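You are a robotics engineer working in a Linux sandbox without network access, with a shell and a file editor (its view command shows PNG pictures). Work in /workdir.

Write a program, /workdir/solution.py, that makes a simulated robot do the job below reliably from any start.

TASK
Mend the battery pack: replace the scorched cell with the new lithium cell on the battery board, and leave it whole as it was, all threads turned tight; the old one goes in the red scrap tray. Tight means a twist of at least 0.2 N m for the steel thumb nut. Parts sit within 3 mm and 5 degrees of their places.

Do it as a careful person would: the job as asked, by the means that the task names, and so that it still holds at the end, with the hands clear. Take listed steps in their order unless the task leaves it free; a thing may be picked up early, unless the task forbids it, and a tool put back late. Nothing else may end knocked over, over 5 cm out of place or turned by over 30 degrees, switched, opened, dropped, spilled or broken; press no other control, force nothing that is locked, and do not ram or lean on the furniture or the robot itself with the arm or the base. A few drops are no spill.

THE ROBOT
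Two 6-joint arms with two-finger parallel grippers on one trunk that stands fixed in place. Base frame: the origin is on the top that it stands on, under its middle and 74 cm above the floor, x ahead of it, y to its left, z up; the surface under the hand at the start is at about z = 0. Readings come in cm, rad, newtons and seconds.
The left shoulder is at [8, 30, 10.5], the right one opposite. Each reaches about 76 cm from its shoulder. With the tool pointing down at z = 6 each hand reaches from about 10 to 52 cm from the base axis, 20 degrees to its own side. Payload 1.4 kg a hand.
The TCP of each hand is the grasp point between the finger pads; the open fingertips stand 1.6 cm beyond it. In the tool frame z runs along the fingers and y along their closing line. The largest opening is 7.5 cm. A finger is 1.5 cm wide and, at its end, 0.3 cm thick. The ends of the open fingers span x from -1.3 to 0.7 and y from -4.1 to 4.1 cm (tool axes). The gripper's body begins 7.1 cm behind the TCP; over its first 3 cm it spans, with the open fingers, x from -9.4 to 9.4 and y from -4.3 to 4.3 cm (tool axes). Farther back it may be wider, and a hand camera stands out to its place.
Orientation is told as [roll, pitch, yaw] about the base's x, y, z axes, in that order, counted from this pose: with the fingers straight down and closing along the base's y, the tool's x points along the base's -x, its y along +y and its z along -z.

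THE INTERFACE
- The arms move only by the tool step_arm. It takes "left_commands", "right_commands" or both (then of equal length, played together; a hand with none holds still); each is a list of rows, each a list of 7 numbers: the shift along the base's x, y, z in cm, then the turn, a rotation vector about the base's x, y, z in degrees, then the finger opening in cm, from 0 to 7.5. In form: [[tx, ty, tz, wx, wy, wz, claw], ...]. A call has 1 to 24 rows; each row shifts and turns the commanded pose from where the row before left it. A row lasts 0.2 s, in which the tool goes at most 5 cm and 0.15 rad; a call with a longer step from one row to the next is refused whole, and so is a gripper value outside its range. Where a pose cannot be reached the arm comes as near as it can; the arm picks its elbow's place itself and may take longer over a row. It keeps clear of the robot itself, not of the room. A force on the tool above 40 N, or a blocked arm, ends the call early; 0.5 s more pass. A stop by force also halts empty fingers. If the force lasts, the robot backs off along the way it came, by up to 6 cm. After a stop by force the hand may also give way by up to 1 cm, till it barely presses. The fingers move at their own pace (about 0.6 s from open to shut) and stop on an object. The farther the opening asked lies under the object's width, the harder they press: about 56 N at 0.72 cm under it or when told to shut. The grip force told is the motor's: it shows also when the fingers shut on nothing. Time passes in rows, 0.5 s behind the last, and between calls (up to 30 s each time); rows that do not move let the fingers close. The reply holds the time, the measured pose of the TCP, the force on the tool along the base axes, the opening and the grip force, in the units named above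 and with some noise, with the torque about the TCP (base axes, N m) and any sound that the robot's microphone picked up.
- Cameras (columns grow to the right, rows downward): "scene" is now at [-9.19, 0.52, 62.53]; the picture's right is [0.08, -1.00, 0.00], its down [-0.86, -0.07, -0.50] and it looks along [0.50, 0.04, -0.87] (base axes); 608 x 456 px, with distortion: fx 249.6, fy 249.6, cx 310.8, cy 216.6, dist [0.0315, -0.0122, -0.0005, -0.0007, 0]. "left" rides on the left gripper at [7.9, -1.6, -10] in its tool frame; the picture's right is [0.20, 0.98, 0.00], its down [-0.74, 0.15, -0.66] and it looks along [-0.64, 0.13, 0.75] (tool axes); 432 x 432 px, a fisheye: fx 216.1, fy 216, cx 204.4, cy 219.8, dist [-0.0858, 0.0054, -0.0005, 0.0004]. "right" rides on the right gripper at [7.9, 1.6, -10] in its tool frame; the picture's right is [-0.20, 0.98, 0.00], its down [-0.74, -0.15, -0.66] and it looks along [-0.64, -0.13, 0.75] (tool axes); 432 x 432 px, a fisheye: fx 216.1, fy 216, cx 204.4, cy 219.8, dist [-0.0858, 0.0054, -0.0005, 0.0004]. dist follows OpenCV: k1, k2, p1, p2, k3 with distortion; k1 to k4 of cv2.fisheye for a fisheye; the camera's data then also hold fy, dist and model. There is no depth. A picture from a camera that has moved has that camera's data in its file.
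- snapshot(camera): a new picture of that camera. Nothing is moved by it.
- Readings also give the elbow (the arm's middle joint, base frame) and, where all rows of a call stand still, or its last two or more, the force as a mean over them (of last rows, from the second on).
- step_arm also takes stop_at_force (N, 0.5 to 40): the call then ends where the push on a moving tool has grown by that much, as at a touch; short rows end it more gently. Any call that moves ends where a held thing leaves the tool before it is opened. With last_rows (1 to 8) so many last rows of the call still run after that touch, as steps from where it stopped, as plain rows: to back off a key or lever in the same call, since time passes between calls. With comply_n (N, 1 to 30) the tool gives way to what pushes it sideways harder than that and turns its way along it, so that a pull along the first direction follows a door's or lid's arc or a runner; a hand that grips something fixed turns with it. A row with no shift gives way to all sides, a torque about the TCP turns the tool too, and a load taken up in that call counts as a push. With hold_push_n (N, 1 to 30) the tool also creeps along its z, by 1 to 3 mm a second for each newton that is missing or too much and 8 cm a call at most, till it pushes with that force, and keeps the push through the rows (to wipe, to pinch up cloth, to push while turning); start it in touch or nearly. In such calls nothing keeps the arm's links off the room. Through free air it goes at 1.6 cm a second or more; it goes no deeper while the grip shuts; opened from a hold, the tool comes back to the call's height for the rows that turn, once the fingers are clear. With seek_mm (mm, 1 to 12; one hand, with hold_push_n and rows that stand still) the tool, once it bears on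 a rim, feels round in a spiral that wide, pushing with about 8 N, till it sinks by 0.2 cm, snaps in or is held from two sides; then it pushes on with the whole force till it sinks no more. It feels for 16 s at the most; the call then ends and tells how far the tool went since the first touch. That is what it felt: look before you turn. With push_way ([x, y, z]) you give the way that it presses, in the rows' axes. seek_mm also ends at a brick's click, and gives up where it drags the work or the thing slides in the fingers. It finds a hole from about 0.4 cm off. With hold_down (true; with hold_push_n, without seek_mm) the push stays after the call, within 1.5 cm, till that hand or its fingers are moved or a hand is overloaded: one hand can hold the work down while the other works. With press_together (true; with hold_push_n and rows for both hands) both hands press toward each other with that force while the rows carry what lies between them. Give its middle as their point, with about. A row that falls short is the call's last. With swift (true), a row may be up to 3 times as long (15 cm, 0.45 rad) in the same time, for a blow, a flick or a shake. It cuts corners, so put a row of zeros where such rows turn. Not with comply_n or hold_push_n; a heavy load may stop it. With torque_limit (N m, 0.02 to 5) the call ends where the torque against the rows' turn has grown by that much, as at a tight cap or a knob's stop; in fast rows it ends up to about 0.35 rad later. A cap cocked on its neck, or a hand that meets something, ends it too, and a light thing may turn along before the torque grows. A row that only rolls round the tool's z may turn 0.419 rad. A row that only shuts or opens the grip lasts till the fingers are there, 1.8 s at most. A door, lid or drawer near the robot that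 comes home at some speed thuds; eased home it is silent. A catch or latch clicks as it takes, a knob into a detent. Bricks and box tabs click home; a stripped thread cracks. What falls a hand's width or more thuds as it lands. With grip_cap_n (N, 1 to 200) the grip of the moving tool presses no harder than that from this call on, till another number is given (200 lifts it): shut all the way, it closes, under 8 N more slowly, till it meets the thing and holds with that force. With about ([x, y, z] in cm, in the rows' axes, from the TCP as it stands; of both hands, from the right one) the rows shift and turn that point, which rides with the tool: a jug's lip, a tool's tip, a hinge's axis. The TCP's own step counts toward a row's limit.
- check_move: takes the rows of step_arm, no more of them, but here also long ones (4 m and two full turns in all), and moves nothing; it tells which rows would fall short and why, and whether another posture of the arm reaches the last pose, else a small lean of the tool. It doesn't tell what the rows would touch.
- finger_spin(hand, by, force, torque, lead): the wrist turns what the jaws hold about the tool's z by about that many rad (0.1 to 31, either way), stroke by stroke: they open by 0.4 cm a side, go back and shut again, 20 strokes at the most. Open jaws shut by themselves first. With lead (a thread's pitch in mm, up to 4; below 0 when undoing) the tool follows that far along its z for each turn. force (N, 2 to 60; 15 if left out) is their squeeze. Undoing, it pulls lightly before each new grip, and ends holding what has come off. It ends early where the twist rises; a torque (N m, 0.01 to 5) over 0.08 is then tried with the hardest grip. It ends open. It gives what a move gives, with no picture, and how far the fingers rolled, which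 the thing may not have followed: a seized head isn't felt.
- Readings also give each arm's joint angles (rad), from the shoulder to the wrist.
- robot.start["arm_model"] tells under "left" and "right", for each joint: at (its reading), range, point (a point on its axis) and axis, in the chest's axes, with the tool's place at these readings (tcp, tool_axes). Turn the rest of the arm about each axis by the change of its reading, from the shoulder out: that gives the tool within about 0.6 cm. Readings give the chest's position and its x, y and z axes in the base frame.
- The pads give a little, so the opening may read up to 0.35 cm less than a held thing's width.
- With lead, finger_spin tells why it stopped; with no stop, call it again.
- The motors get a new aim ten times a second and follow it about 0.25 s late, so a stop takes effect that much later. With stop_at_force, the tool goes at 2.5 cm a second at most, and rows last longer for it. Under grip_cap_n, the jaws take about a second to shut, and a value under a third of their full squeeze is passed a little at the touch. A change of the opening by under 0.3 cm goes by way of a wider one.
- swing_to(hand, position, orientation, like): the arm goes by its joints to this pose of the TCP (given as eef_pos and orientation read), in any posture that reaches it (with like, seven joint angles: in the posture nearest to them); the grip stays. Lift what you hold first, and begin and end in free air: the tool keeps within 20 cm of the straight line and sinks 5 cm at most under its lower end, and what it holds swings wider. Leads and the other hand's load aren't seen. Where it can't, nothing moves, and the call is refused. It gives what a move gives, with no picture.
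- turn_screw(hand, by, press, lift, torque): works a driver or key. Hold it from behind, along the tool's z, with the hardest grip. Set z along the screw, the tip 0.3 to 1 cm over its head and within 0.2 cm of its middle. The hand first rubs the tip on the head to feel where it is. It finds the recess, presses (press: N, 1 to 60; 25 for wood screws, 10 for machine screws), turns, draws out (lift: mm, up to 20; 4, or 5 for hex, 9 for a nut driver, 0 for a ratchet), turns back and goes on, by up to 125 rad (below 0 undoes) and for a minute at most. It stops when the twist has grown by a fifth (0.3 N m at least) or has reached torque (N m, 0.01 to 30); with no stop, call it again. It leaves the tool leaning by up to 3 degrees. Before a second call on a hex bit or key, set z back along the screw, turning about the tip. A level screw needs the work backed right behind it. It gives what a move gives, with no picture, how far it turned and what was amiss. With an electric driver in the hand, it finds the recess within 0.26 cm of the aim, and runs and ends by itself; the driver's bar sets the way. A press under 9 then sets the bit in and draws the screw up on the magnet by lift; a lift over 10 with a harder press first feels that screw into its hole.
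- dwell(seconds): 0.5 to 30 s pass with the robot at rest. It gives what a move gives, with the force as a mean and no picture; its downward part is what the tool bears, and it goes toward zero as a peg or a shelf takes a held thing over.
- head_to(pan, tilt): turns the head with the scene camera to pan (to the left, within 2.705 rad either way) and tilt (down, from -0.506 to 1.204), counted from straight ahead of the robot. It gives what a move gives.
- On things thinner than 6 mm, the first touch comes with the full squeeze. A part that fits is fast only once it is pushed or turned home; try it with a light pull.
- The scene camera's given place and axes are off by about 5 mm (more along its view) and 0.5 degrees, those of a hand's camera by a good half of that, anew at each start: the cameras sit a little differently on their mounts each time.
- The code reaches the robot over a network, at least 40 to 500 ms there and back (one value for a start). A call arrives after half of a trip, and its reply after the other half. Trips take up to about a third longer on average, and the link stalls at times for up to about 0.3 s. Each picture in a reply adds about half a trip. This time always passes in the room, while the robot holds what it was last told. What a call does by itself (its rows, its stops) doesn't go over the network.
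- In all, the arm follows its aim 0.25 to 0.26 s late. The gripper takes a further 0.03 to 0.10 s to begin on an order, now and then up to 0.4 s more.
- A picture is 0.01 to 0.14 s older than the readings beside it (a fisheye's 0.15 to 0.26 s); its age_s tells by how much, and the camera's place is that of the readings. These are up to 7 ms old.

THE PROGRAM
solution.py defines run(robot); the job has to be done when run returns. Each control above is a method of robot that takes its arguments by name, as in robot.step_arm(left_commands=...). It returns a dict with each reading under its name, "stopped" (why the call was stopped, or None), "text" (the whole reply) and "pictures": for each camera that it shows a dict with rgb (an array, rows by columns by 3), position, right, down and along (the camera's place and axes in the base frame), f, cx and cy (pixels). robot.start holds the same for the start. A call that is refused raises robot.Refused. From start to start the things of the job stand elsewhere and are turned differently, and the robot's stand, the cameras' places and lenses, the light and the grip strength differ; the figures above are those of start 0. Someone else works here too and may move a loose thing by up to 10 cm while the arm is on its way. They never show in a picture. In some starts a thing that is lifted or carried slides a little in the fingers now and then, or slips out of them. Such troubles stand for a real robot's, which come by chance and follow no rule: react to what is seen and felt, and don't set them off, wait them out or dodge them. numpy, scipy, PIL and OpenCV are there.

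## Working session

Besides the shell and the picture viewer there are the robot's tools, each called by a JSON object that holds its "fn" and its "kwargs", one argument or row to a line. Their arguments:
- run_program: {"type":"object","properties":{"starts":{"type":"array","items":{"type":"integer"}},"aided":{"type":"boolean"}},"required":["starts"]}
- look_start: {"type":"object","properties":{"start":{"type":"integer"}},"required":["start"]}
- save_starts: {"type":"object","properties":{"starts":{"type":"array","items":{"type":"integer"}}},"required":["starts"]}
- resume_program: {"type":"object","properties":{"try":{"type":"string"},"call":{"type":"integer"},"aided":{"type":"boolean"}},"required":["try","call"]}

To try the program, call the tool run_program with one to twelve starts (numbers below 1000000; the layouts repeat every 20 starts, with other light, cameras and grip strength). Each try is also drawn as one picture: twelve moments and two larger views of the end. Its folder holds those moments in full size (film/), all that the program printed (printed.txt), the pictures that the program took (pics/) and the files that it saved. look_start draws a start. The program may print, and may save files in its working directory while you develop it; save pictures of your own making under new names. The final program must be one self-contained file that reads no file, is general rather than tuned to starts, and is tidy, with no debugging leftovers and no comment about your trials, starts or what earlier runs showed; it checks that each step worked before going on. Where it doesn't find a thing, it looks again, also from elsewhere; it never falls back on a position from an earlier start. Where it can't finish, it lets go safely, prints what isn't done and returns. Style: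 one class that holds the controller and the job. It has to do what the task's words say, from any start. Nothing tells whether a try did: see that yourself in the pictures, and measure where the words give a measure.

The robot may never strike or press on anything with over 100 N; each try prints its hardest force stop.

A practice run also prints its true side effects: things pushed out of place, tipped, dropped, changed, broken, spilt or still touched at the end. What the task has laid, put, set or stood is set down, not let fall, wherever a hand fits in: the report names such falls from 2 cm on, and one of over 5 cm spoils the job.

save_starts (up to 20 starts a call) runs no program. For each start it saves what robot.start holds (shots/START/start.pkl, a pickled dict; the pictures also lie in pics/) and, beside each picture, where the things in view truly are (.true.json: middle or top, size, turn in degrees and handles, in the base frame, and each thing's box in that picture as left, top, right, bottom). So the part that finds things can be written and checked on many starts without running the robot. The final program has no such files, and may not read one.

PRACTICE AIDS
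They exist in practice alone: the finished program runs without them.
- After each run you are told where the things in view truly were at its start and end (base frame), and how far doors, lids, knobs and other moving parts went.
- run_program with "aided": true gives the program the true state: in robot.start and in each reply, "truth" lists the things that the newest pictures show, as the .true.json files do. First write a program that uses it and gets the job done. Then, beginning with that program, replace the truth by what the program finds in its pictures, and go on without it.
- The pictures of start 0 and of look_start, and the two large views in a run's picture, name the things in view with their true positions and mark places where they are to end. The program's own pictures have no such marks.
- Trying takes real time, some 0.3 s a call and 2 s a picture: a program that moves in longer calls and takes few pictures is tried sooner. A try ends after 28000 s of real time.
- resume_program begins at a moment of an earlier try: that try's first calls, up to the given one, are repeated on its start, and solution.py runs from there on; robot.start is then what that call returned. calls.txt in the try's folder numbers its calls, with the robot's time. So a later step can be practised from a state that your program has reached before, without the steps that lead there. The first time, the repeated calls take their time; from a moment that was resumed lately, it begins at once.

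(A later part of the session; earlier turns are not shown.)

View /workdir/v/a.png

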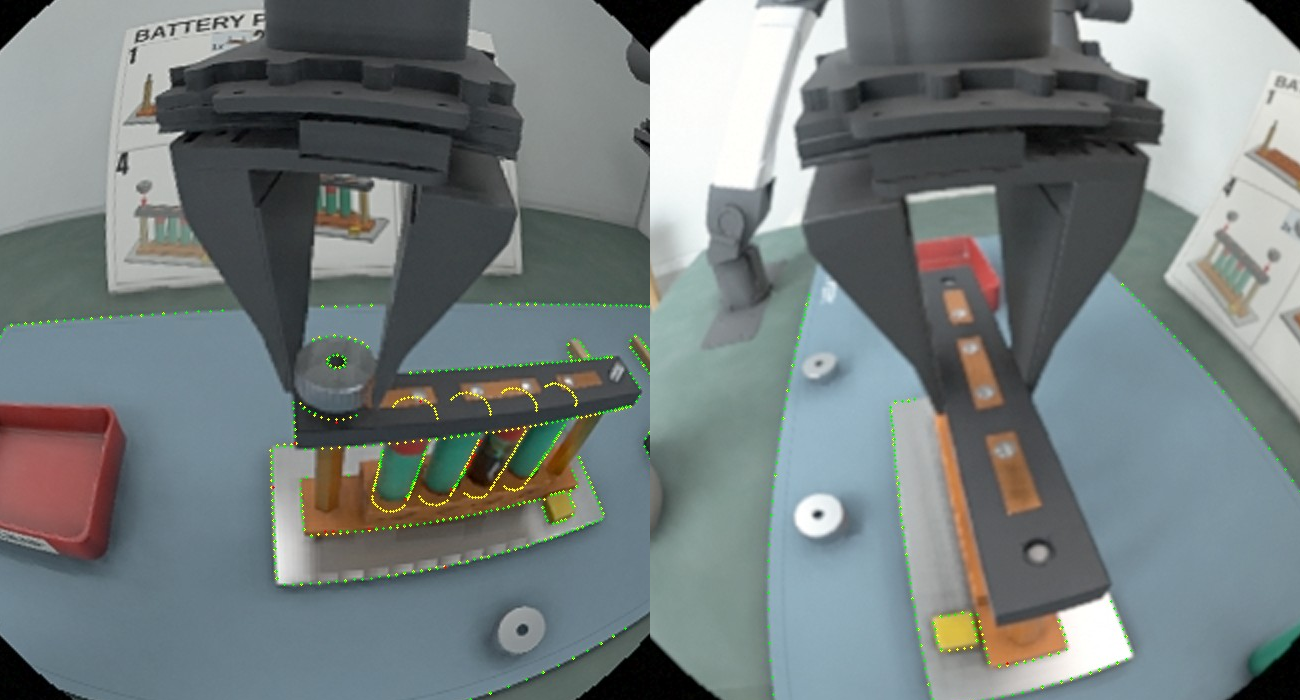

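```bash
cd /workdir; ls; ls dev runs | head -80; wc -l dev/*.py solution.py
```

```text
__pycache__
dev
kin.py
mont.py
pics
runs
shots
show.sh
solution.py
start0
v
zoom.py
dev:
__pycache__
ba.py
cam.py
core.py
dbg.py
dev.py
fing.pkl
fing.py
job.py
kerr.py
ld.py
off.py
plog.py
poses.pkl
poses2.pkl
stiff.py
t1.py
t10.py
t11.py
t12.py
t2.py
t3.py
t4.py
t5.py
t6.py
t7.py
t8.py
t9.py
tb.py
vis.py

runs:
002_start0
003_start0
004_start9
005_start0
006_start0
007_start0
008_start0
009_start0
010_start0
011_start0
012_start0
013_start0
014_start0
014_start1
014_start2
015_start0
015_start1
016_start0
016_start1
016_start11
016_start3
016_start8
016_start9
   57 dev/ba.py
   28 dev/cam.py
  667 dev/core.py
   37 dev/dbg.py
   52 dev/dev.py
   46 dev/fing.py
  401 dev/job.py
   33 dev/kerr.py
   17 dev/ld.py
    7 dev/off.py
    5 dev/plog.py
   13 dev/stiff.py
   19 dev/t1.py
   21 dev/t10.py
    7 dev/t11.py
   19 dev/t12.py
   45 dev/t2.py
   19 dev/t3.py
   44 dev/t4.py
   11 dev/t5.py
    6 dev/t6.py
    4 dev/t7.py
   11 dev/t8.py
   12 dev/t9.py
   15 dev/tb.py
  174 dev/vis.py
   21 solution.py
 1791 total
```

```bash
cd /workdir; cat dev/core.py
```

```text
from types import SimpleNamespace as Record

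import cv2
import numpy as np
from numpy.linalg import inv, norm
from scipy.spatial.transform import Rotation
from scipy.special import expit

# Lengths are in cm. The board frame has its origin on the desk under the middle of the pack,
# x away from the robot and y along the row of cells. A pose is a 4 x 4 matrix.
MAT_TOP = 1.0
MAT = ((-12, -36, 0), (18, 36, MAT_TOP))
PLATE = ((-4.2, -9.5, 1), (4.2, 9.5, 1.55))
BASE = ((-1.56, -8, 1.6), (1.56, 8, 2.15))
SOCKETS = ((-1.5, -5.1, 2.2), (1.5, 5.1, 3.4))
PLUG = ((-3.35, -6.77, 1.55), (-1.85, -5.23, 2.4))
STAND = ((-2.63, -26.62, 1), (.63, -17.38, 2.6))
RESTS = (((6.5, -16, 1), (11.5, -15, 2)), ((6.5, -25, 1), (11.5, -24, 2)))
POST_Y, POST_TOP, STUD_TOP = 6.8, 8.7, 10.5
SLOT_Y, SLOT_FLOOR = (3.6, 1.2, -1.2, -3.6), 2.2
POSTS = [((-.5, y - .5, 2.4), (.5, y + .5, POST_TOP)) for y in (POST_Y, -POST_Y)]
STUDS = [((-.3, y - .3, POST_TOP), (.3, y + .3, STUD_TOP)) for y in (POST_Y, -POST_Y)]
BAR_TOP, THREAD_TURNS, THREAD_PITCH = 9.7, 6, .1
TRAY_FLOOR = 1.4
CLEAR = 12.5    # what moves across the board stays above this height

# Outline of one finger in the tool frame, with y counted from its pad.
FINGER_TIP = 1.65
FINGER_OUTER = ((.58, .385, 1.29), (.66, .755, -1.18), (.71, 1.627, -3.41))
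FINGER_INNER = ((-1.2, .1, 1.29), (-2.13, .1, .09), (-3.09, .1, -1.41), (-4.41, .1, -3.41))
TOOL_DOWN = np.diag([-1., 1., -1.])
JOINTS = [0, 1, 3, 4, 5, 6]
PLAY = np.array([.008, .015, .014, .010, .010, .011])    # joint lag from friction, rad
LEVER = np.array([33., 30., 33., 19., 17., 8.])          # tool travel for a joint's rad

# Colour classes that lie on the inner side of an edge.
ANY, BLUE, NOT_BLUE, ORANGE, YELLOW, DARK, RED, GREEN, WRAP, NOT_WRAP = range(10)

# Kinds of things: half sizes, colour class and roundness about z. A cell's z points to its plus end.
NUT = Record(half=np.array([1.3, 1.3, .7]), colour=ANY, round=True)
CELL = Record(half=np.array([.9, .9, 3.25]), colour=WRAP, round=True)
BAR = Record(half=np.array([1.3, 8.2, .5]), colour=DARK, round=False)
TRAY = Record(half=np.array([4.5, 6., 1.4]), colour=RED, round=False)


def pose(R=None, p=(0, 0, 0)):
    T = np.eye(4)
    if R is not None:
        T[:3, :3] = R[:3, :3]
    T[:3, 3] = p
    return T


def shift(x=0., y=0., z=0.):
    return pose(p=(x, y, z))


def turn(v):
    return cv2.Rodrigues(np.array(v, float))[0]


def rotvec(R):
    return Rotation.from_matrix(R[:3, :3]).as_rotvec()


def apply(T, points):
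    return np.asarray(points, float) @ T[:3, :3].T + T[:3, 3]


def unit(v):
    return v / (norm(v, axis=-1, keepdims=True) + 1e-12)


def gap(A, B):
    """The shift and the turn that lead from pose B to pose A."""
    return np.r_[A[:3, 3] - B[:3, 3], rotvec(A[:3, :3] @ B[:3, :3].T)]


def moved(T, step):
    return pose(turn(step[3:]) @ T[:3, :3], T[:3, 3] + step[:3])


def nudge(x, pivot=(0, 0, 0)):
    """A small shift x[:3] and a turn x[3:6] about the pivot."""
    R = turn(x[3:6])
    return pose(R, np.add(x[:3], pivot) - R @ pivot)


def spin(yaw):
    return pose(turn([0, 0, yaw]))


def lattice(*axes):
    return np.stack(np.meshgrid(*axes, indexing='ij'), -1).reshape(-1, len(axes)).astype(float)


def tool_pose(p, yaw=0., lean=0.):
    """Fingers down at p, turned by yaw and leant about their closing line."""
    return pose(turn([0, 0, yaw]) @ turn([0, -lean, 0]) @ TOOL_DOWN, p)


def camera_pose(pic):
    u, _, vt = np.linalg.svd(np.array([pic['right'], pic['down'], pic['along']]).T)
    return pose(u @ vt, pic['position'])


def project(pic, points):
    x, y, z = np.moveaxis(points, -1, 0)
    k = pic['dist']
    if pic['model'] == 'fisheye':
        r = np.hypot(x, y) + 1e-12
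        angle = np.minimum(np.arctan2(r, z), 1.8)
        scale = angle * np.polyval([*k[3::-1], 1], angle ** 2) / r
        u, v = x * scale, y * scale
    else:
        a, b = x / np.maximum(z, 1e-3), y / np.maximum(z, 1e-3)
        r2 = np.minimum(a * a + b * b, 3)
        scale = 1 + r2 * (k[0] + r2 * (k[1] + r2 * k[4]))
        u = a * scale + 2 * k[2] * a * b + k[3] * (r2 + 2 * a * a)
        v = b * scale + 2 * k[3] * a * b + k[2] * (r2 + 2 * b * b)
    return np.stack([pic['f'] * u + pic['cx'], pic['fy'] * v + pic['cy']], -1)


def sample(image, pixels):
    flat = np.clip(pixels, -9, 9999).reshape(-1, 2).astype(np.float32)
    grid = np.pad(flat, ((0, 256 - len(flat) % 256), (0, 0))).reshape(-1, 256, 2)
    values = cv2.remap(image, grid, None, cv2.INTER_LINEAR).reshape(-1, *image.shape[2:])
    return values[:len(flat)].reshape(pixels.shape[:-1] + image.shape[2:])


# An outline is an array with one row for each point: place, tangent, outward way, colour class.
def line(a, b, outward, colour, step):
    a, b = np.asarray(a, float), np.asarray(b, float)
    n = max(1, int(norm(b - a) / step))
    points = a + (np.arange(n)[:, None] + .5) / n * (b - a)
    return np.hstack([points, np.tile([*unit(b - a), *outward, colour], (n, 1))])


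def arc(radius, z, colour, n, middle=0., span=2 * np.pi, y=0.):
    angle = middle + span * ((np.arange(n) + .5) / n - .5)
    c, s, zero = np.cos(angle), np.sin(angle), np.zeros(n)
    return np.stack([radius * c, y + radius * s, zero + z, -s, c, zero, c, s, zero, zero + colour], 1)


def box_outline(box, eye, colour, step):
    """The silhouette of a box from eye or, with no eye, the rim of its top."""
    low, high = np.array(box, float)
    rows = []
    for i, j, k in ((0, 1, 2), (1, 0, 2), (2, 0, 1)):
        for sj, sk in ((-1, -1), (-1, 1), (1, -1), (1, 1)):
            outward = np.zeros(3)
            outward[j], outward[k] = sj, sk
            a = np.where(outward > 0, high, low)
            b = a.copy()
            a[i], b[i] = low[i] + .15, high[i] - .15
            if eye is None:
                wanted, outward[2] = i != 2 and sk > 0, 0
            else:
                wanted = (sj * (eye[j] - a[j]) > 0) != (sk * (eye[k] - a[k]) > 0)
            if wanted and b[i] > a[i]:
                rows.append(line(a, b, outward, colour, step))
    return np.vstack(rows)


def cylinder_outline(radius, half, eye, colour):
    """The silhouette of a cylinder about z from eye."""
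    facing = np.arctan2(eye[1], eye[0])
    side = np.arccos(min(1, radius / (norm(eye[:2]) + 1e-9)))
    rows = []
    for z in (half, -half):
        if eye[2] / z > 1:
            rows.append(arc(radius, z, colour, 16, facing + np.pi, 2 * (np.pi - side) - .2))
        elif side > .2:
            rows.append(arc(radius, z, colour, 14, facing, 2 * side - .3))
            rows[-1][:, 8] = np.sign(z)
    for angle in (facing - side, facing + side) if side > .2 else ():
        way = np.array([np.cos(angle), np.sin(angle), 0])
        rows.append(line(radius * way - [0, 0, half - .1], radius * way + [0, 0, half - .1], way, colour, .25))
    return np.vstack(rows)


def outline_of(kind, eye):
    if not kind.round:
        rows = box_outline((-kind.half, kind.half), eye, kind.colour, .3)
        if kind is TRAY:    # it narrows toward its foot
            rows[:, :2] *= 1 - .035 * (kind.half[2] - rows[:, 2:3])
        return rows
    radius, _, half = kind.half
    rows = cylinder_outline(radius, half, eye, kind.colour)
    if kind is NUT and abs(eye[2]) > 2:
        rows = np.vstack([rows, arc(.3, np.copysign(half, eye[2]), ANY, 12)])
    return rows


def marks_of(kind):
    """Groups of points on and around a thing, each with the colour class that it should show."""
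    x, y, z = kind.half
    if kind is CELL:
        ring = arc(2.1, 0, ANY, 8)[:, :3]
        return [(lattice([0], [0], [-3.1, -2.4, -1.7, -1]), GREEN), (arc(.6, 2.6, ANY, 6)[:, :3], RED),
                (np.vstack([ring - [0, 0, 2], ring + [0, 0, 2]]), NOT_WRAP)]
    if kind is NUT:
        return [(arc(.7, z, ANY, 8)[:, :3], NOT_BLUE), (arc(2.4, 0, ANY, 12)[:, :3], BLUE)]
    around = box_outline((-kind.half - [1, 1, 0], kind.half + [1, 1, -z]), None, ANY, 2.5)[:, :3]
    if kind is BAR:
        return [(lattice([-.85, .85], np.linspace(-7.6, 7.6, 7), [z]), DARK), (around, BLUE)]
    return [(box_outline((.9 * -kind.half, .9 * kind.half), None, ANY, 2.5)[:, :3], RED), (around, NOT_WRAP)]


def carried(T, outline):
    return np.hstack([apply(T, outline[:, :3]), outline[:, 3:6] @ T[:3, :3].T, outline[:, 6:9] @ T[:3, :3].T,
                      outline[:, 9:]])


def hidden(points, eye, box, margin=.12):
    """Which points lie behind the box as seen from eye."""
    way = eye - points + 1e-9
    a, b = (np.array(box[0]) - margin - points) / way, (np.array(box[1]) + margin - points) / way
    near, far = np.minimum(a, b).max(-1), np.maximum(a, b).min(-1)
    return (near < far) & (near > 0) & (near < 1)


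class Trouble(Exception):
    """A step that did not work out."""


class Core:
    def __init__(self, robot):
        self.robot = robot
        self.board = None
        self.hands = [self.make_hand(name) for name in ('left', 'right')]
        self.pack = np.eye(4)
        self.things = []
        self.take(robot.start)

    # ---------------------------------------------------------------- pictures

    def make_view(self, pic, T):
        """Colour maps of a picture, balanced on the mat. T leads from the board to the camera."""
        rgb = pic['rgb'].astype(np.float32)
        log = np.log(cv2.GaussianBlur(rgb, (0, 0), .8) + 6)
        free = np.zeros(rgb.shape[:2], np.float32)
        free[3:-3, 3:-3] = 1
        if pic['model'] == 'fisheye':
            rows, columns = np.indices(free.shape)
            free *= np.hypot(columns - pic['cx'], rows - pic['cy']) < .97 * pic['f']
        grid = project(pic, apply(T, [(x, y, MAT_TOP) for x in range(-10, 17, 2) for y in range(-34, 35, 2)]))
        tones = sample(log, grid)[sample(free, grid) > .9]
        if len(tones) < 10:
            tones = log[free > 0]
        tones = tones[tones[:, 1] >= np.percentile(tones[:, 1], 30)]
        blueness = tones[:, 2] - tones[:, 0]
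        mat = np.median(tones[blueness >= np.median(blueness)], 0)
        r, g, b = np.moveaxis(log - mat, 2, 0)
        blue = expit((.17 - np.hypot(b - r, 1.5 * (b - g))) / .03) * expit((g + .75) / .1)
        red = expit((r - g - .48) / .06) * expit((b - g + .32) / .04)
        green = expit((g - r - .2) / .06) * expit((g - b - .13) / .03)
        maps = {BLUE: blue, NOT_BLUE: 1 - blue, RED: red, GREEN: green,
                WRAP: np.maximum(red, green), NOT_WRAP: 1 - np.maximum(red, green),
                ORANGE: expit((r - b - .85) / .08) * expit((r - g - .48) / .05),
                YELLOW: expit((g - b - .55) / .08) * expit((.45 - r + g) / .05),
                DARK: expit((-g - .4) / .1)}
        balanced = cv2.GaussianBlur(rgb, (0, 0), .6) * (100 / np.exp(mat))
        return Record(pic=pic, T=T, rgb=balanced, maps=maps, free=free, lens=free, log=log - mat)

    def find_edges(self, view, outline, reach, free):
        """For each point of an outline (camera frame) the nearest fitting edge, within reach pixels."""
        points = outline[:, :3]
        at = project(view.pic, points)
        along = unit(project(view.pic, points + .02 * outline[:, 3:6]) - at)
        outward = project(view.pic, points + .02 * outline[:, 6:9]) - at
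        across = along[:, ::-1] * [1, -1]
        across *= np.sign((outward * across).sum(1))[:, None]
        steps = np.arange(-reach - 2, reach + 2.1, .5)
        scan = at[:, None] + steps[:, None] * across[:, None]
        colour = sum(sample(view.rgb, scan + d * along[:, None]) for d in (-1, 0, 1)) / 3
        slope = norm(colour[:, 5:-3] - colour[:, 3:-5], axis=2)
        fitting = np.ones_like(slope)
        for kind in set(outline[:, 9].astype(int)) - {ANY}:
            member = sample(view.maps[kind], scan[outline[:, 9] == kind])
            fitting[outline[:, 9] == kind] = member[:, :-8] - member[:, 8:]
        peak = np.zeros(slope.shape, bool)
        peak[:, 1:-1] = (slope[:, 1:-1] >= slope[:, :-2]) & (slope[:, 1:-1] > slope[:, 2:])
        score = fitting * np.sqrt(slope) / (1 + (steps[4:-4] / reach) ** 2 / 2)
        score *= peak & (fitting > .3) & (slope > 3)
        i, j = np.arange(len(points)), np.clip(score.argmax(1), 1, score.shape[1] - 2)
        a, b, c = slope[i, j - 1], slope[i, j], slope[i, j + 1]
        offset = steps[4:-4][j] + np.clip(.25 * (a - c) / (a - 2 * b + c - 1e-6), -.25, .25)
        seen = sample(free, at) > .9
        return at + offset[:, None] * across, across, seen & (score.max(1) > 0), seen

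    def align(self, view, place, outlines, spread, reaches, free=None):
        """Fits unknowns x, each within about its spread, so that outlines lie on the picture's edges.

        place(x) gives a pose (body to camera) for each body, outlines one function of the eye for each."""
        spread = np.array(spread, float)
        loose, x = np.flatnonzero(spread), np.zeros(len(spread))

        def miss(x):
            points = np.vstack([apply(T, part[:, :3]) for T, part in zip(place(x), parts)])
            return ((project(view.pic, points[found]) - hit[found]) * across[found]).sum(1)

        for reach in reaches:
            parts = [outline(inv(T)[:3, 3]) for T, outline in zip(place(x), outlines)]
            rows = np.vstack([carried(T, part) for T, part in zip(place(x), parts)])
            hit, across, found, seen = self.find_edges(view, rows, reach, view.free if free is None else free)
            for scale in (reach / 2, reach / 3, reach / 5, reach / 5):
                e = miss(x)
                J = np.stack([(miss(x + 1e-4 * np.eye(len(x))[k]) - e) / 1e-4 for k in loose], 1)
                weight = 1 / (1 + (e / scale) ** 2) / (2 * scale) ** 2
                H = J.T @ (J * weight[:, None]) + np.diag(spread[loose] ** -2)
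                x[loose] -= np.linalg.solve(H, J.T @ (weight * e) + x[loose] / spread[loose] ** 2)
        e, doubt, good = miss(x), np.zeros(len(x)), found.copy()
        doubt[loose], good[found] = np.sqrt(np.diag(inv(H))), abs(e) < .8
        cuts = np.cumsum([len(part) for part in parts])[:-1]
        return Record(T=place(x)[0], poses=place(x), x=x, doubt=doubt, good=good.sum(),
                      share=good.sum() / max(1, seen.sum()),
                      each=[(g.sum(), s.sum()) for g, s in zip(np.split(good, cuts), np.split(seen, cuts))],
                      e=e, hit=hit[found], allrows=rows[seen])

    def solids(self, *but):
        """The pose and the box of everything known on the mat."""
        solids = [(np.eye(4), box) for box in (STAND, *RESTS)]
        solids += [(self.pack, box) for box in (PLATE, SOCKETS, PLUG, *POSTS, *STUDS)]
        return solids + [(thing.T, (-thing.kind.half, thing.kind.half)) for thing in self.things
                         if thing.T is not None and all(thing is not other for other in but)]

    def in_sight(self, points, eye, *but):
        """Which points no known thing hides from eye."""
        keep = np.ones(points.shape[:-1], bool)
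        for frame, box in self.solids(*but):
            keep &= ~hidden(apply(inv(frame), points), apply(inv(frame), eye), box)
< truncated lines 333-376 >
...[(part + [0, hand.width / 2, 0]) * [1, side, 1]
                 for part in (finger[[0, 1, 2, 3, 4, 5, 7, 8, 9]], finger[[5, 6, 8, 9, 10, 11, 12, 13, 14]])
                 for side in (-1, 1)]
        parts += [np.array([(x, y + dy, z) for x in (-5, 1) for dy in (0, 2.5) for z in (-5.3, -14)])
                  for y in (-5, -2.5, 0, 2.5)]
        for part in parts:
            pixels = project(view.pic, apply(hand.mount, part))
            cv2.fillConvexPoly(mask, cv2.convexHull(np.round(pixels).astype(np.int32)), 1)
        view.free = view.lens * (1 - cv2.dilate(mask, np.ones((7, 7), np.uint8)))

    def board_score(self, view, poses):
        """How well the mat's blue agrees with each of these board-to-camera poses."""
        rim = np.vstack([box_outline(MAT, None, 1, 1.5), box_outline(PLATE, None, -1, .8),
                         box_outline(STAND, None, -1, .8)])
        points = np.vstack([rim[:, :3] - .9 * rim[:, 6:9], rim[:, :3] + .9 * rim[:, 6:9]])
        blue = cv2.GaussianBlur(view.maps[BLUE], (0, 0), 1.5)
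        pixels = project(view.pic, np.einsum('nij,kj->nki', poses[:, :3, :3], points) + poses[:, None, :3, 3])
        inner, outer = np.split(sample(blue, pixels), 2, axis=1)
        seen = np.minimum(*np.split(sample(view.free, pixels), 2, axis=1))
        return ((inner - outer) * seen * rim[:, 9]).sum(1)

    def find_board(self, pic):
        """The board's pose in the base frame from a picture of the scene camera, or None."""
        eye = inv(camera_pose(pic))
        view = self.make_view(pic, eye @ shift(30, 0))
        best = np.array([32., 0., 0.])
        for span, step in (((16, 24, .3), (1.5, 1.5, .1)), ((1.5, 1.5, .08), (.5, .5, .02))):
            grid = np.stack(np.meshgrid(*[np.arange(-a, a + 1e-6, b) for a, b in zip(span, step)]), -1)
            grid = best + grid.reshape(-1, 3)
            poses = np.array([eye @ pose(turn([0, 0, yaw]), (x, y, 0)) for x, y, yaw in grid])
            pick = self.board_score(view, poses).argmax()
            best = grid[pick]
        view = self.make_view(pic, poses[pick])
        fit = self.locate(view, view.T, [2, 2, 1, .015, .015, .1], (5, 3, 2, 1.5), (0, 0, 0))
        self.debug('board', view, fit)
        if fit.good < 90 or fit.share < .35:
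            return None
        found = inv(eye) @ fit.T
        return pose(turn([0, 0, rotvec(found)[2]]), [*found[:2, 3], 0])

    def look(self, hand, touching=False, rise=0.):
        """Takes a picture with the hand's camera and learns from it where the hand truly is."""
        pic = self.robot.snapshot(camera=hand.name)['pictures'][hand.name]
        view = self.make_view(pic, hand.mount @ inv(self.where(hand)))
        self.mask_gripper(view, hand)
        self.carry(hand)
        tcp = self.where(hand)[:3, 3]
        fit = None
        if hand.sights:
            fit = self.locate(view, view.T, [1] * 3 + [.04] * 3, (7, 4, 2, 1.5), tcp, rise)
        if fit is None or fit.share < .6:
            steps = np.radians(np.arange(-8, 8.1, 1.6))
            poses = np.array([view.T @ shift(*tcp) @ pose(turn([a, b, c])) @ shift(*-tcp)
                              for a in steps for b in steps for c in steps])
            best = poses[self.board_score(view, poses).argmax()]
            fit = self.locate(view, best, [1.5] * 3 + [.06] * 3, (12, 8, 5, 3, 2, 1.5), tcp, rise)
        view.located = fit.good >= 80 and fit.share >= .5 and fit.doubt[:3].max() < .25
        self.debug('look', view, fit, hand)
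        view.pack = self.pack
        if view.located:
            view.T = fit.T
            if fit.each[1][0] > 50:
                view.pack = inv(fit.T) @ fit.poses[1]
                self.pack = self.pack if rise else view.pack
            if not touching:
                self.learn(hand, inv(fit.T) @ hand.mount)
            self.carry(hand)
        view.tool = inv(view.T) @ hand.mount
        return view

    def debug(self, *a):
        pass

    def carry(self, hand):
        if hand.load is not None:
            hand.load.T = self.where(hand) @ hand.grip
        for thing in self.things:
            if thing.seat is not None:
                thing.T = self.pack @ thing.seat

    def calibrate(self, hand):
        """Finds how the camera sits on the hand from the open fingers in its picture."""
        view = self.look(hand)
        fit = self.align(view, lambda x: [hand.mount @ nudge(x, inv(hand.mount)[:3, 3])],
                         [lambda eye: self.finger_outline(hand.width)], [.4] * 3 + [.005] * 3,
                         (12, 7, 4, 2, 1.5), view.lens)
        self.debug('fingers', view, fit, hand)
        if not view.located or fit.share < .7:
            return False
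        hand.mount, hand.sights = fit.T, []
        self.learn(hand, inv(view.T) @ hand.mount)
        return True

    # ---------------------------------------------------------------- the arms

    def make_hand(self, name):
        start = self.robot.start
        model = start['arm_model'][name]
        chest = pose(np.array(start['chest axes']).T, start['chest position'])
        hand = Record(name=name, zero=np.array(model['at'])[JOINTS], limits=np.array(model['range'])[JOINTS],
                      points=apply(chest, model['point'])[JOINTS],
                      axes=unit(np.array(model['axis'])[JOINTS] @ chest[:3, :3].T),
                      tool=chest @ pose(turn(rotvec(np.array(model['tool_axes']).T)), model['tcp']),
                      errors=np.zeros(9), sights=[], slack=np.zeros(6), load=None, grip=None,
                      claw=7.5)
        hand.q = hand.home = hand.zero.copy()
        hand.command = self.read_pose(start, name)
        hand.mount = inv(camera_pose(start['pictures'][name])) @ hand.command
        return hand

    def read_pose(self, reply, name):
        R = Rotation.from_euler('xyz', reply[name + '_orientation']).as_matrix()
        return pose(R @ TOOL_DOWN, reply[name + '_eef_pos'])

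    def chain(self, hand, q):
        """The tool's pose in the base frame at these joint angles, and its Jacobian."""
        T, axes, points = np.eye(4), [], []
        for axis, point, angle in zip(hand.axes, hand.points, q - hand.zero):
            axes.append(T[:3, :3] @ axis)
            points.append(apply(T, point))
            R = turn(axis * angle)
            T = T @ pose(R, point - R @ point)
        T = T @ hand.tool
        return T, np.hstack([np.cross(axes, T[:3, 3] - points), axes]).T

    def model(self, hand, q, exact=True):
        """The tool's true pose in the board frame at these joint readings, and its Jacobian."""
        T, J = self.chain(hand, q + hand.errors[:6])
        to_board = inv(self.board)
        T = shift(*hand.errors[6:]) @ to_board @ T
        if exact and hand.sights:
            age = np.arange(len(hand.sights))[::-1]
            far = (((hand.sight_q - q) * [1, 1, 1, 1, 1, .4]) ** 2).sum(1)
            weight = 1 / (far + .004 * (1 + np.minimum(age, 8))) ** 2
            T = moved(T, weight @ hand.rests / (weight.sum() + 1 / .2 ** 2))
        return T, np.kron(np.eye(2), to_board[:3, :3]) @ J

    def where(self, hand):
        return self.model(hand, hand.q)[0]

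    def learn(self, hand, true):
        """Fits the joints' offsets and the arm's place to all sights; the rest belongs to the last one."""
        hand.sights.append((hand.q.copy(), true))
        weight = 1 / np.array([.15] * 3 + [.008] * 3)
        prior = 1 / np.array([.035] * 6 + [1., 1., .3])
        for _ in range(2):
            A, b = [np.diag(prior)], [-prior * hand.errors]
            for q, seen in hand.sights:
                T, J = self.model(hand, q, exact=False)
                A.append(np.hstack([J, np.eye(6)[:, :3]]) * weight[:, None])
                b.append(gap(seen, T) * weight)
            hand.errors = hand.errors + np.linalg.lstsq(np.vstack(A), np.concatenate(b), rcond=None)[0]
        hand.sight_q = np.array([q for q, _ in hand.sights])
        hand.rests = np.array([gap(seen, self.model(hand, q, exact=False)[0]) for q, seen in hand.sights])
        self.carry(hand)

    def offset(self, hand, p):
        """The level way from the arm's upright axis to p."""
        return (p - apply(inv(self.board), hand.points[0]))[:2]

    def bearing(self, hand, p):
        return np.arctan2(*self.offset(hand, p)[::-1])

    def reaches(self, hand, goal):
        q = self.solve(hand, goal)
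        off = gap(goal, self.model(hand, q)[0])
        return norm(off[:3]) < .1 and norm(off[3:]) < .02 and abs(hand.limits.T - q).min() > .06

    def solve(self, hand, goal, q=None, wrist=False):
        """Joint readings that bring the tool to the goal's place, and as near to its turn as they can."""
        low, high = hand.limits[:, 0] + .03, hand.limits[:, 1] - .03
        if q is None:
            bearing, q = self.bearing(hand, goal[:3, 3]), hand.home.copy()
            q[0] = bearing + rotvec(self.board)[2]
            q[5] = (bearing - np.arctan2(-goal[0, 1], goal[1, 1]) + np.pi) % (2 * np.pi) - np.pi
        q = np.clip(q, low, high)
        weight = np.array([1., 1., not wrist, 2., 2., 2.])
        for _ in range(40):
            T, J = self.model(hand, q)
            A, e = J * weight[:, None], gap(goal, T) * weight
            loose = np.array([True, not wrist, not wrist, True, True, True])
            for _ in range(3):
                step = np.zeros(6)
                step[loose] = np.linalg.solve(A[:, loose].T @ A[:, loose] + .02 * np.eye(loose.sum()),
                                              A[:, loose].T @ e)
                stuck = ((q >= high) & (step > 0)) | ((q <= low) & (step < 0))
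                if not stuck.any():
                    break
                loose &= ~stuck
            q = np.clip(q + step * min(1, .4 / (abs(step).max() + 1e-9)), low, high)
            if abs(step).max() < 1e-4:
                break
        return q

    def take(self, reply):
        """Keeps the readings of a reply."""
        for hand in self.hands:
            if hand.name + '_eef_pos' in reply:
                hand.q = self.joints_for(hand, self.read_pose(reply, hand.name),
                                         np.array(reply[hand.name + '_joint angles'])[JOINTS])
                hand.width = reply[hand.name + '_gripper_width']
                hand.squeeze = reply[hand.name + '_grip_force']
                hand.force = np.array(reply[hand.name + '_contact_force'])
                hand.moment = np.array(reply[hand.name + '_moment'])
        return reply

    def joints_for(self, hand, T, q):
        """The joint readings near q at which the tool's pose reads T."""
        for _ in range(3):
            now, J = self.chain(hand, q)
            q = q + np.linalg.lstsq(J, gap(T, now), rcond=1e-4)[0]
        return q

    def play(self, hand, aims, claw=None, still=0, **options):
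        """Sends the motors through these joint aims, one row each."""
        if claw is not None:
            hand.claw = claw
        sag = self.joints_for(hand, hand.command, hand.q) - hand.q - hand.slack
        aims = [np.clip(q + sag, hand.limits[:, 0] + .005, hand.limits[:, 1] - .005) for q in aims]
        poses = [hand.command] + [self.chain(hand, q)[0] for q in aims]
        rows = []
        for a, b in zip(poses, poses[1:]):
            step = gap(b, a)
            n = int(max(norm(step[:3]) / 4.5, norm(step[3:]) / .148)) + 1
            rows += [[*(step[:3] / n).tolist(), *np.degrees(step[3:] / n).tolist(), hand.claw]] * n
        rows += [[0.] * 6 + [hand.claw]] * still
        for first in range(0, len(rows), 24):
            reply = self.take(self.robot.step_arm(**{hand.name + '_commands': rows[first:first + 24]}, **options))
            if reply['stopped'] or 'out of reach' in reply['text']:
                hand.slack, hand.command = np.zeros(6), self.chain(hand, hand.q)[0]
                return False
        hand.command = poses[-1]
        hand.slack = self.joints_for(hand, hand.command, hand.q) - hand.q - sag
        return True

    def follow(self, hand, path, claw=None, still=2, **options):
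        """Follows a path of joint angles, with each aim ahead by the lag that friction will cause."""
        aims, slack, before, run = [], np.clip(hand.slack, -PLAY, PLAY), hand.q, np.zeros(6)
        for q in path:
            way = np.sign(q - before) * (abs(q - before) * LEVER > .04)
            run = np.where(way * run < 0, 0, run) + abs(way) * (q - before)
            slack, before = np.where(way == 0, slack, way * PLAY), np.where(way == 0, before, q)
            aims.append(q + slack)
        done = self.play(hand, aims, claw, still, **options)
        if done:
            hand.slack = np.where(abs(run) > PLAY, slack, np.clip(hand.slack, -PLAY, PLAY))
        return done

    def path(self, hand, goal, pace=3., start=None):
        """Joint angles along the straight line to the goal, pace cm apart."""
        start = hand.q if start is None else start
        end = self.solve(hand, goal)
        a, b = self.model(hand, start)[0], self.model(hand, end)[0]
        step = gap(b, a)
        n = int(max(norm(step[:3]) / pace, norm(step[3:]) / .12, abs(end - start).max() / .15)) + 1
        path = []
        for s in np.arange(1, n) / n:
            q = start + s * (end - start)
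            path.append(self.solve(hand, pose(self.model(hand, q)[0], a[:3, 3] + s * step[:3]), q))
        return path + [end]

    def move(self, hand, *goals, pace=3., claw=None, still=2, **options):
        """Moves along straight lines through the goals."""
        path = []
        for goal in goals:
            path += self.path(hand, goal, pace, path[-1] if path else None)
        return self.follow(hand, path, claw, still, **options)

    def inch(self, hand, want):
        """Turns the joints by these small angles, taking up their play."""
        before, way = hand.q, np.sign(want)
        self.play(hand, [hand.q + np.where(way == 0, hand.slack, want + way * np.maximum(.65 * PLAY, way * hand.slack))],
                  still=1)
        went = hand.q - before
        hand.slack = np.where(abs(went) > .003, np.sign(went) * .75 * PLAY, np.clip(hand.slack, -1.3 * PLAY, 1.3 * PLAY))

    def trim(self, hand, point, goal, within=.045, tries=8):
        """Brings a point of the tool to the goal with shoulder and wrist alone; returns what is left."""
        for n in range(tries + 1):
            T, J = self.model(hand, hand.q)
            arm = T[:3, :3] @ point
            J = J[:3] + np.cross(J[3:].T, arm).T
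            off = goal - T[:3, 3] - arm
            want = np.zeros(6)
            want[[1, 3, 4]] = np.linalg.solve(J[:, [1, 3, 4]], off)
            if abs(off[2]) < 3 * within:
                want[1], want[[3, 4]] = 0, np.linalg.solve(J[:2, [3, 4]], off[:2])
            want *= abs(want) * LEVER > within
            self.debug('trim', hand, off, want)
            if n == tries or not want.any():
                return off
            self.inch(hand, want)
```

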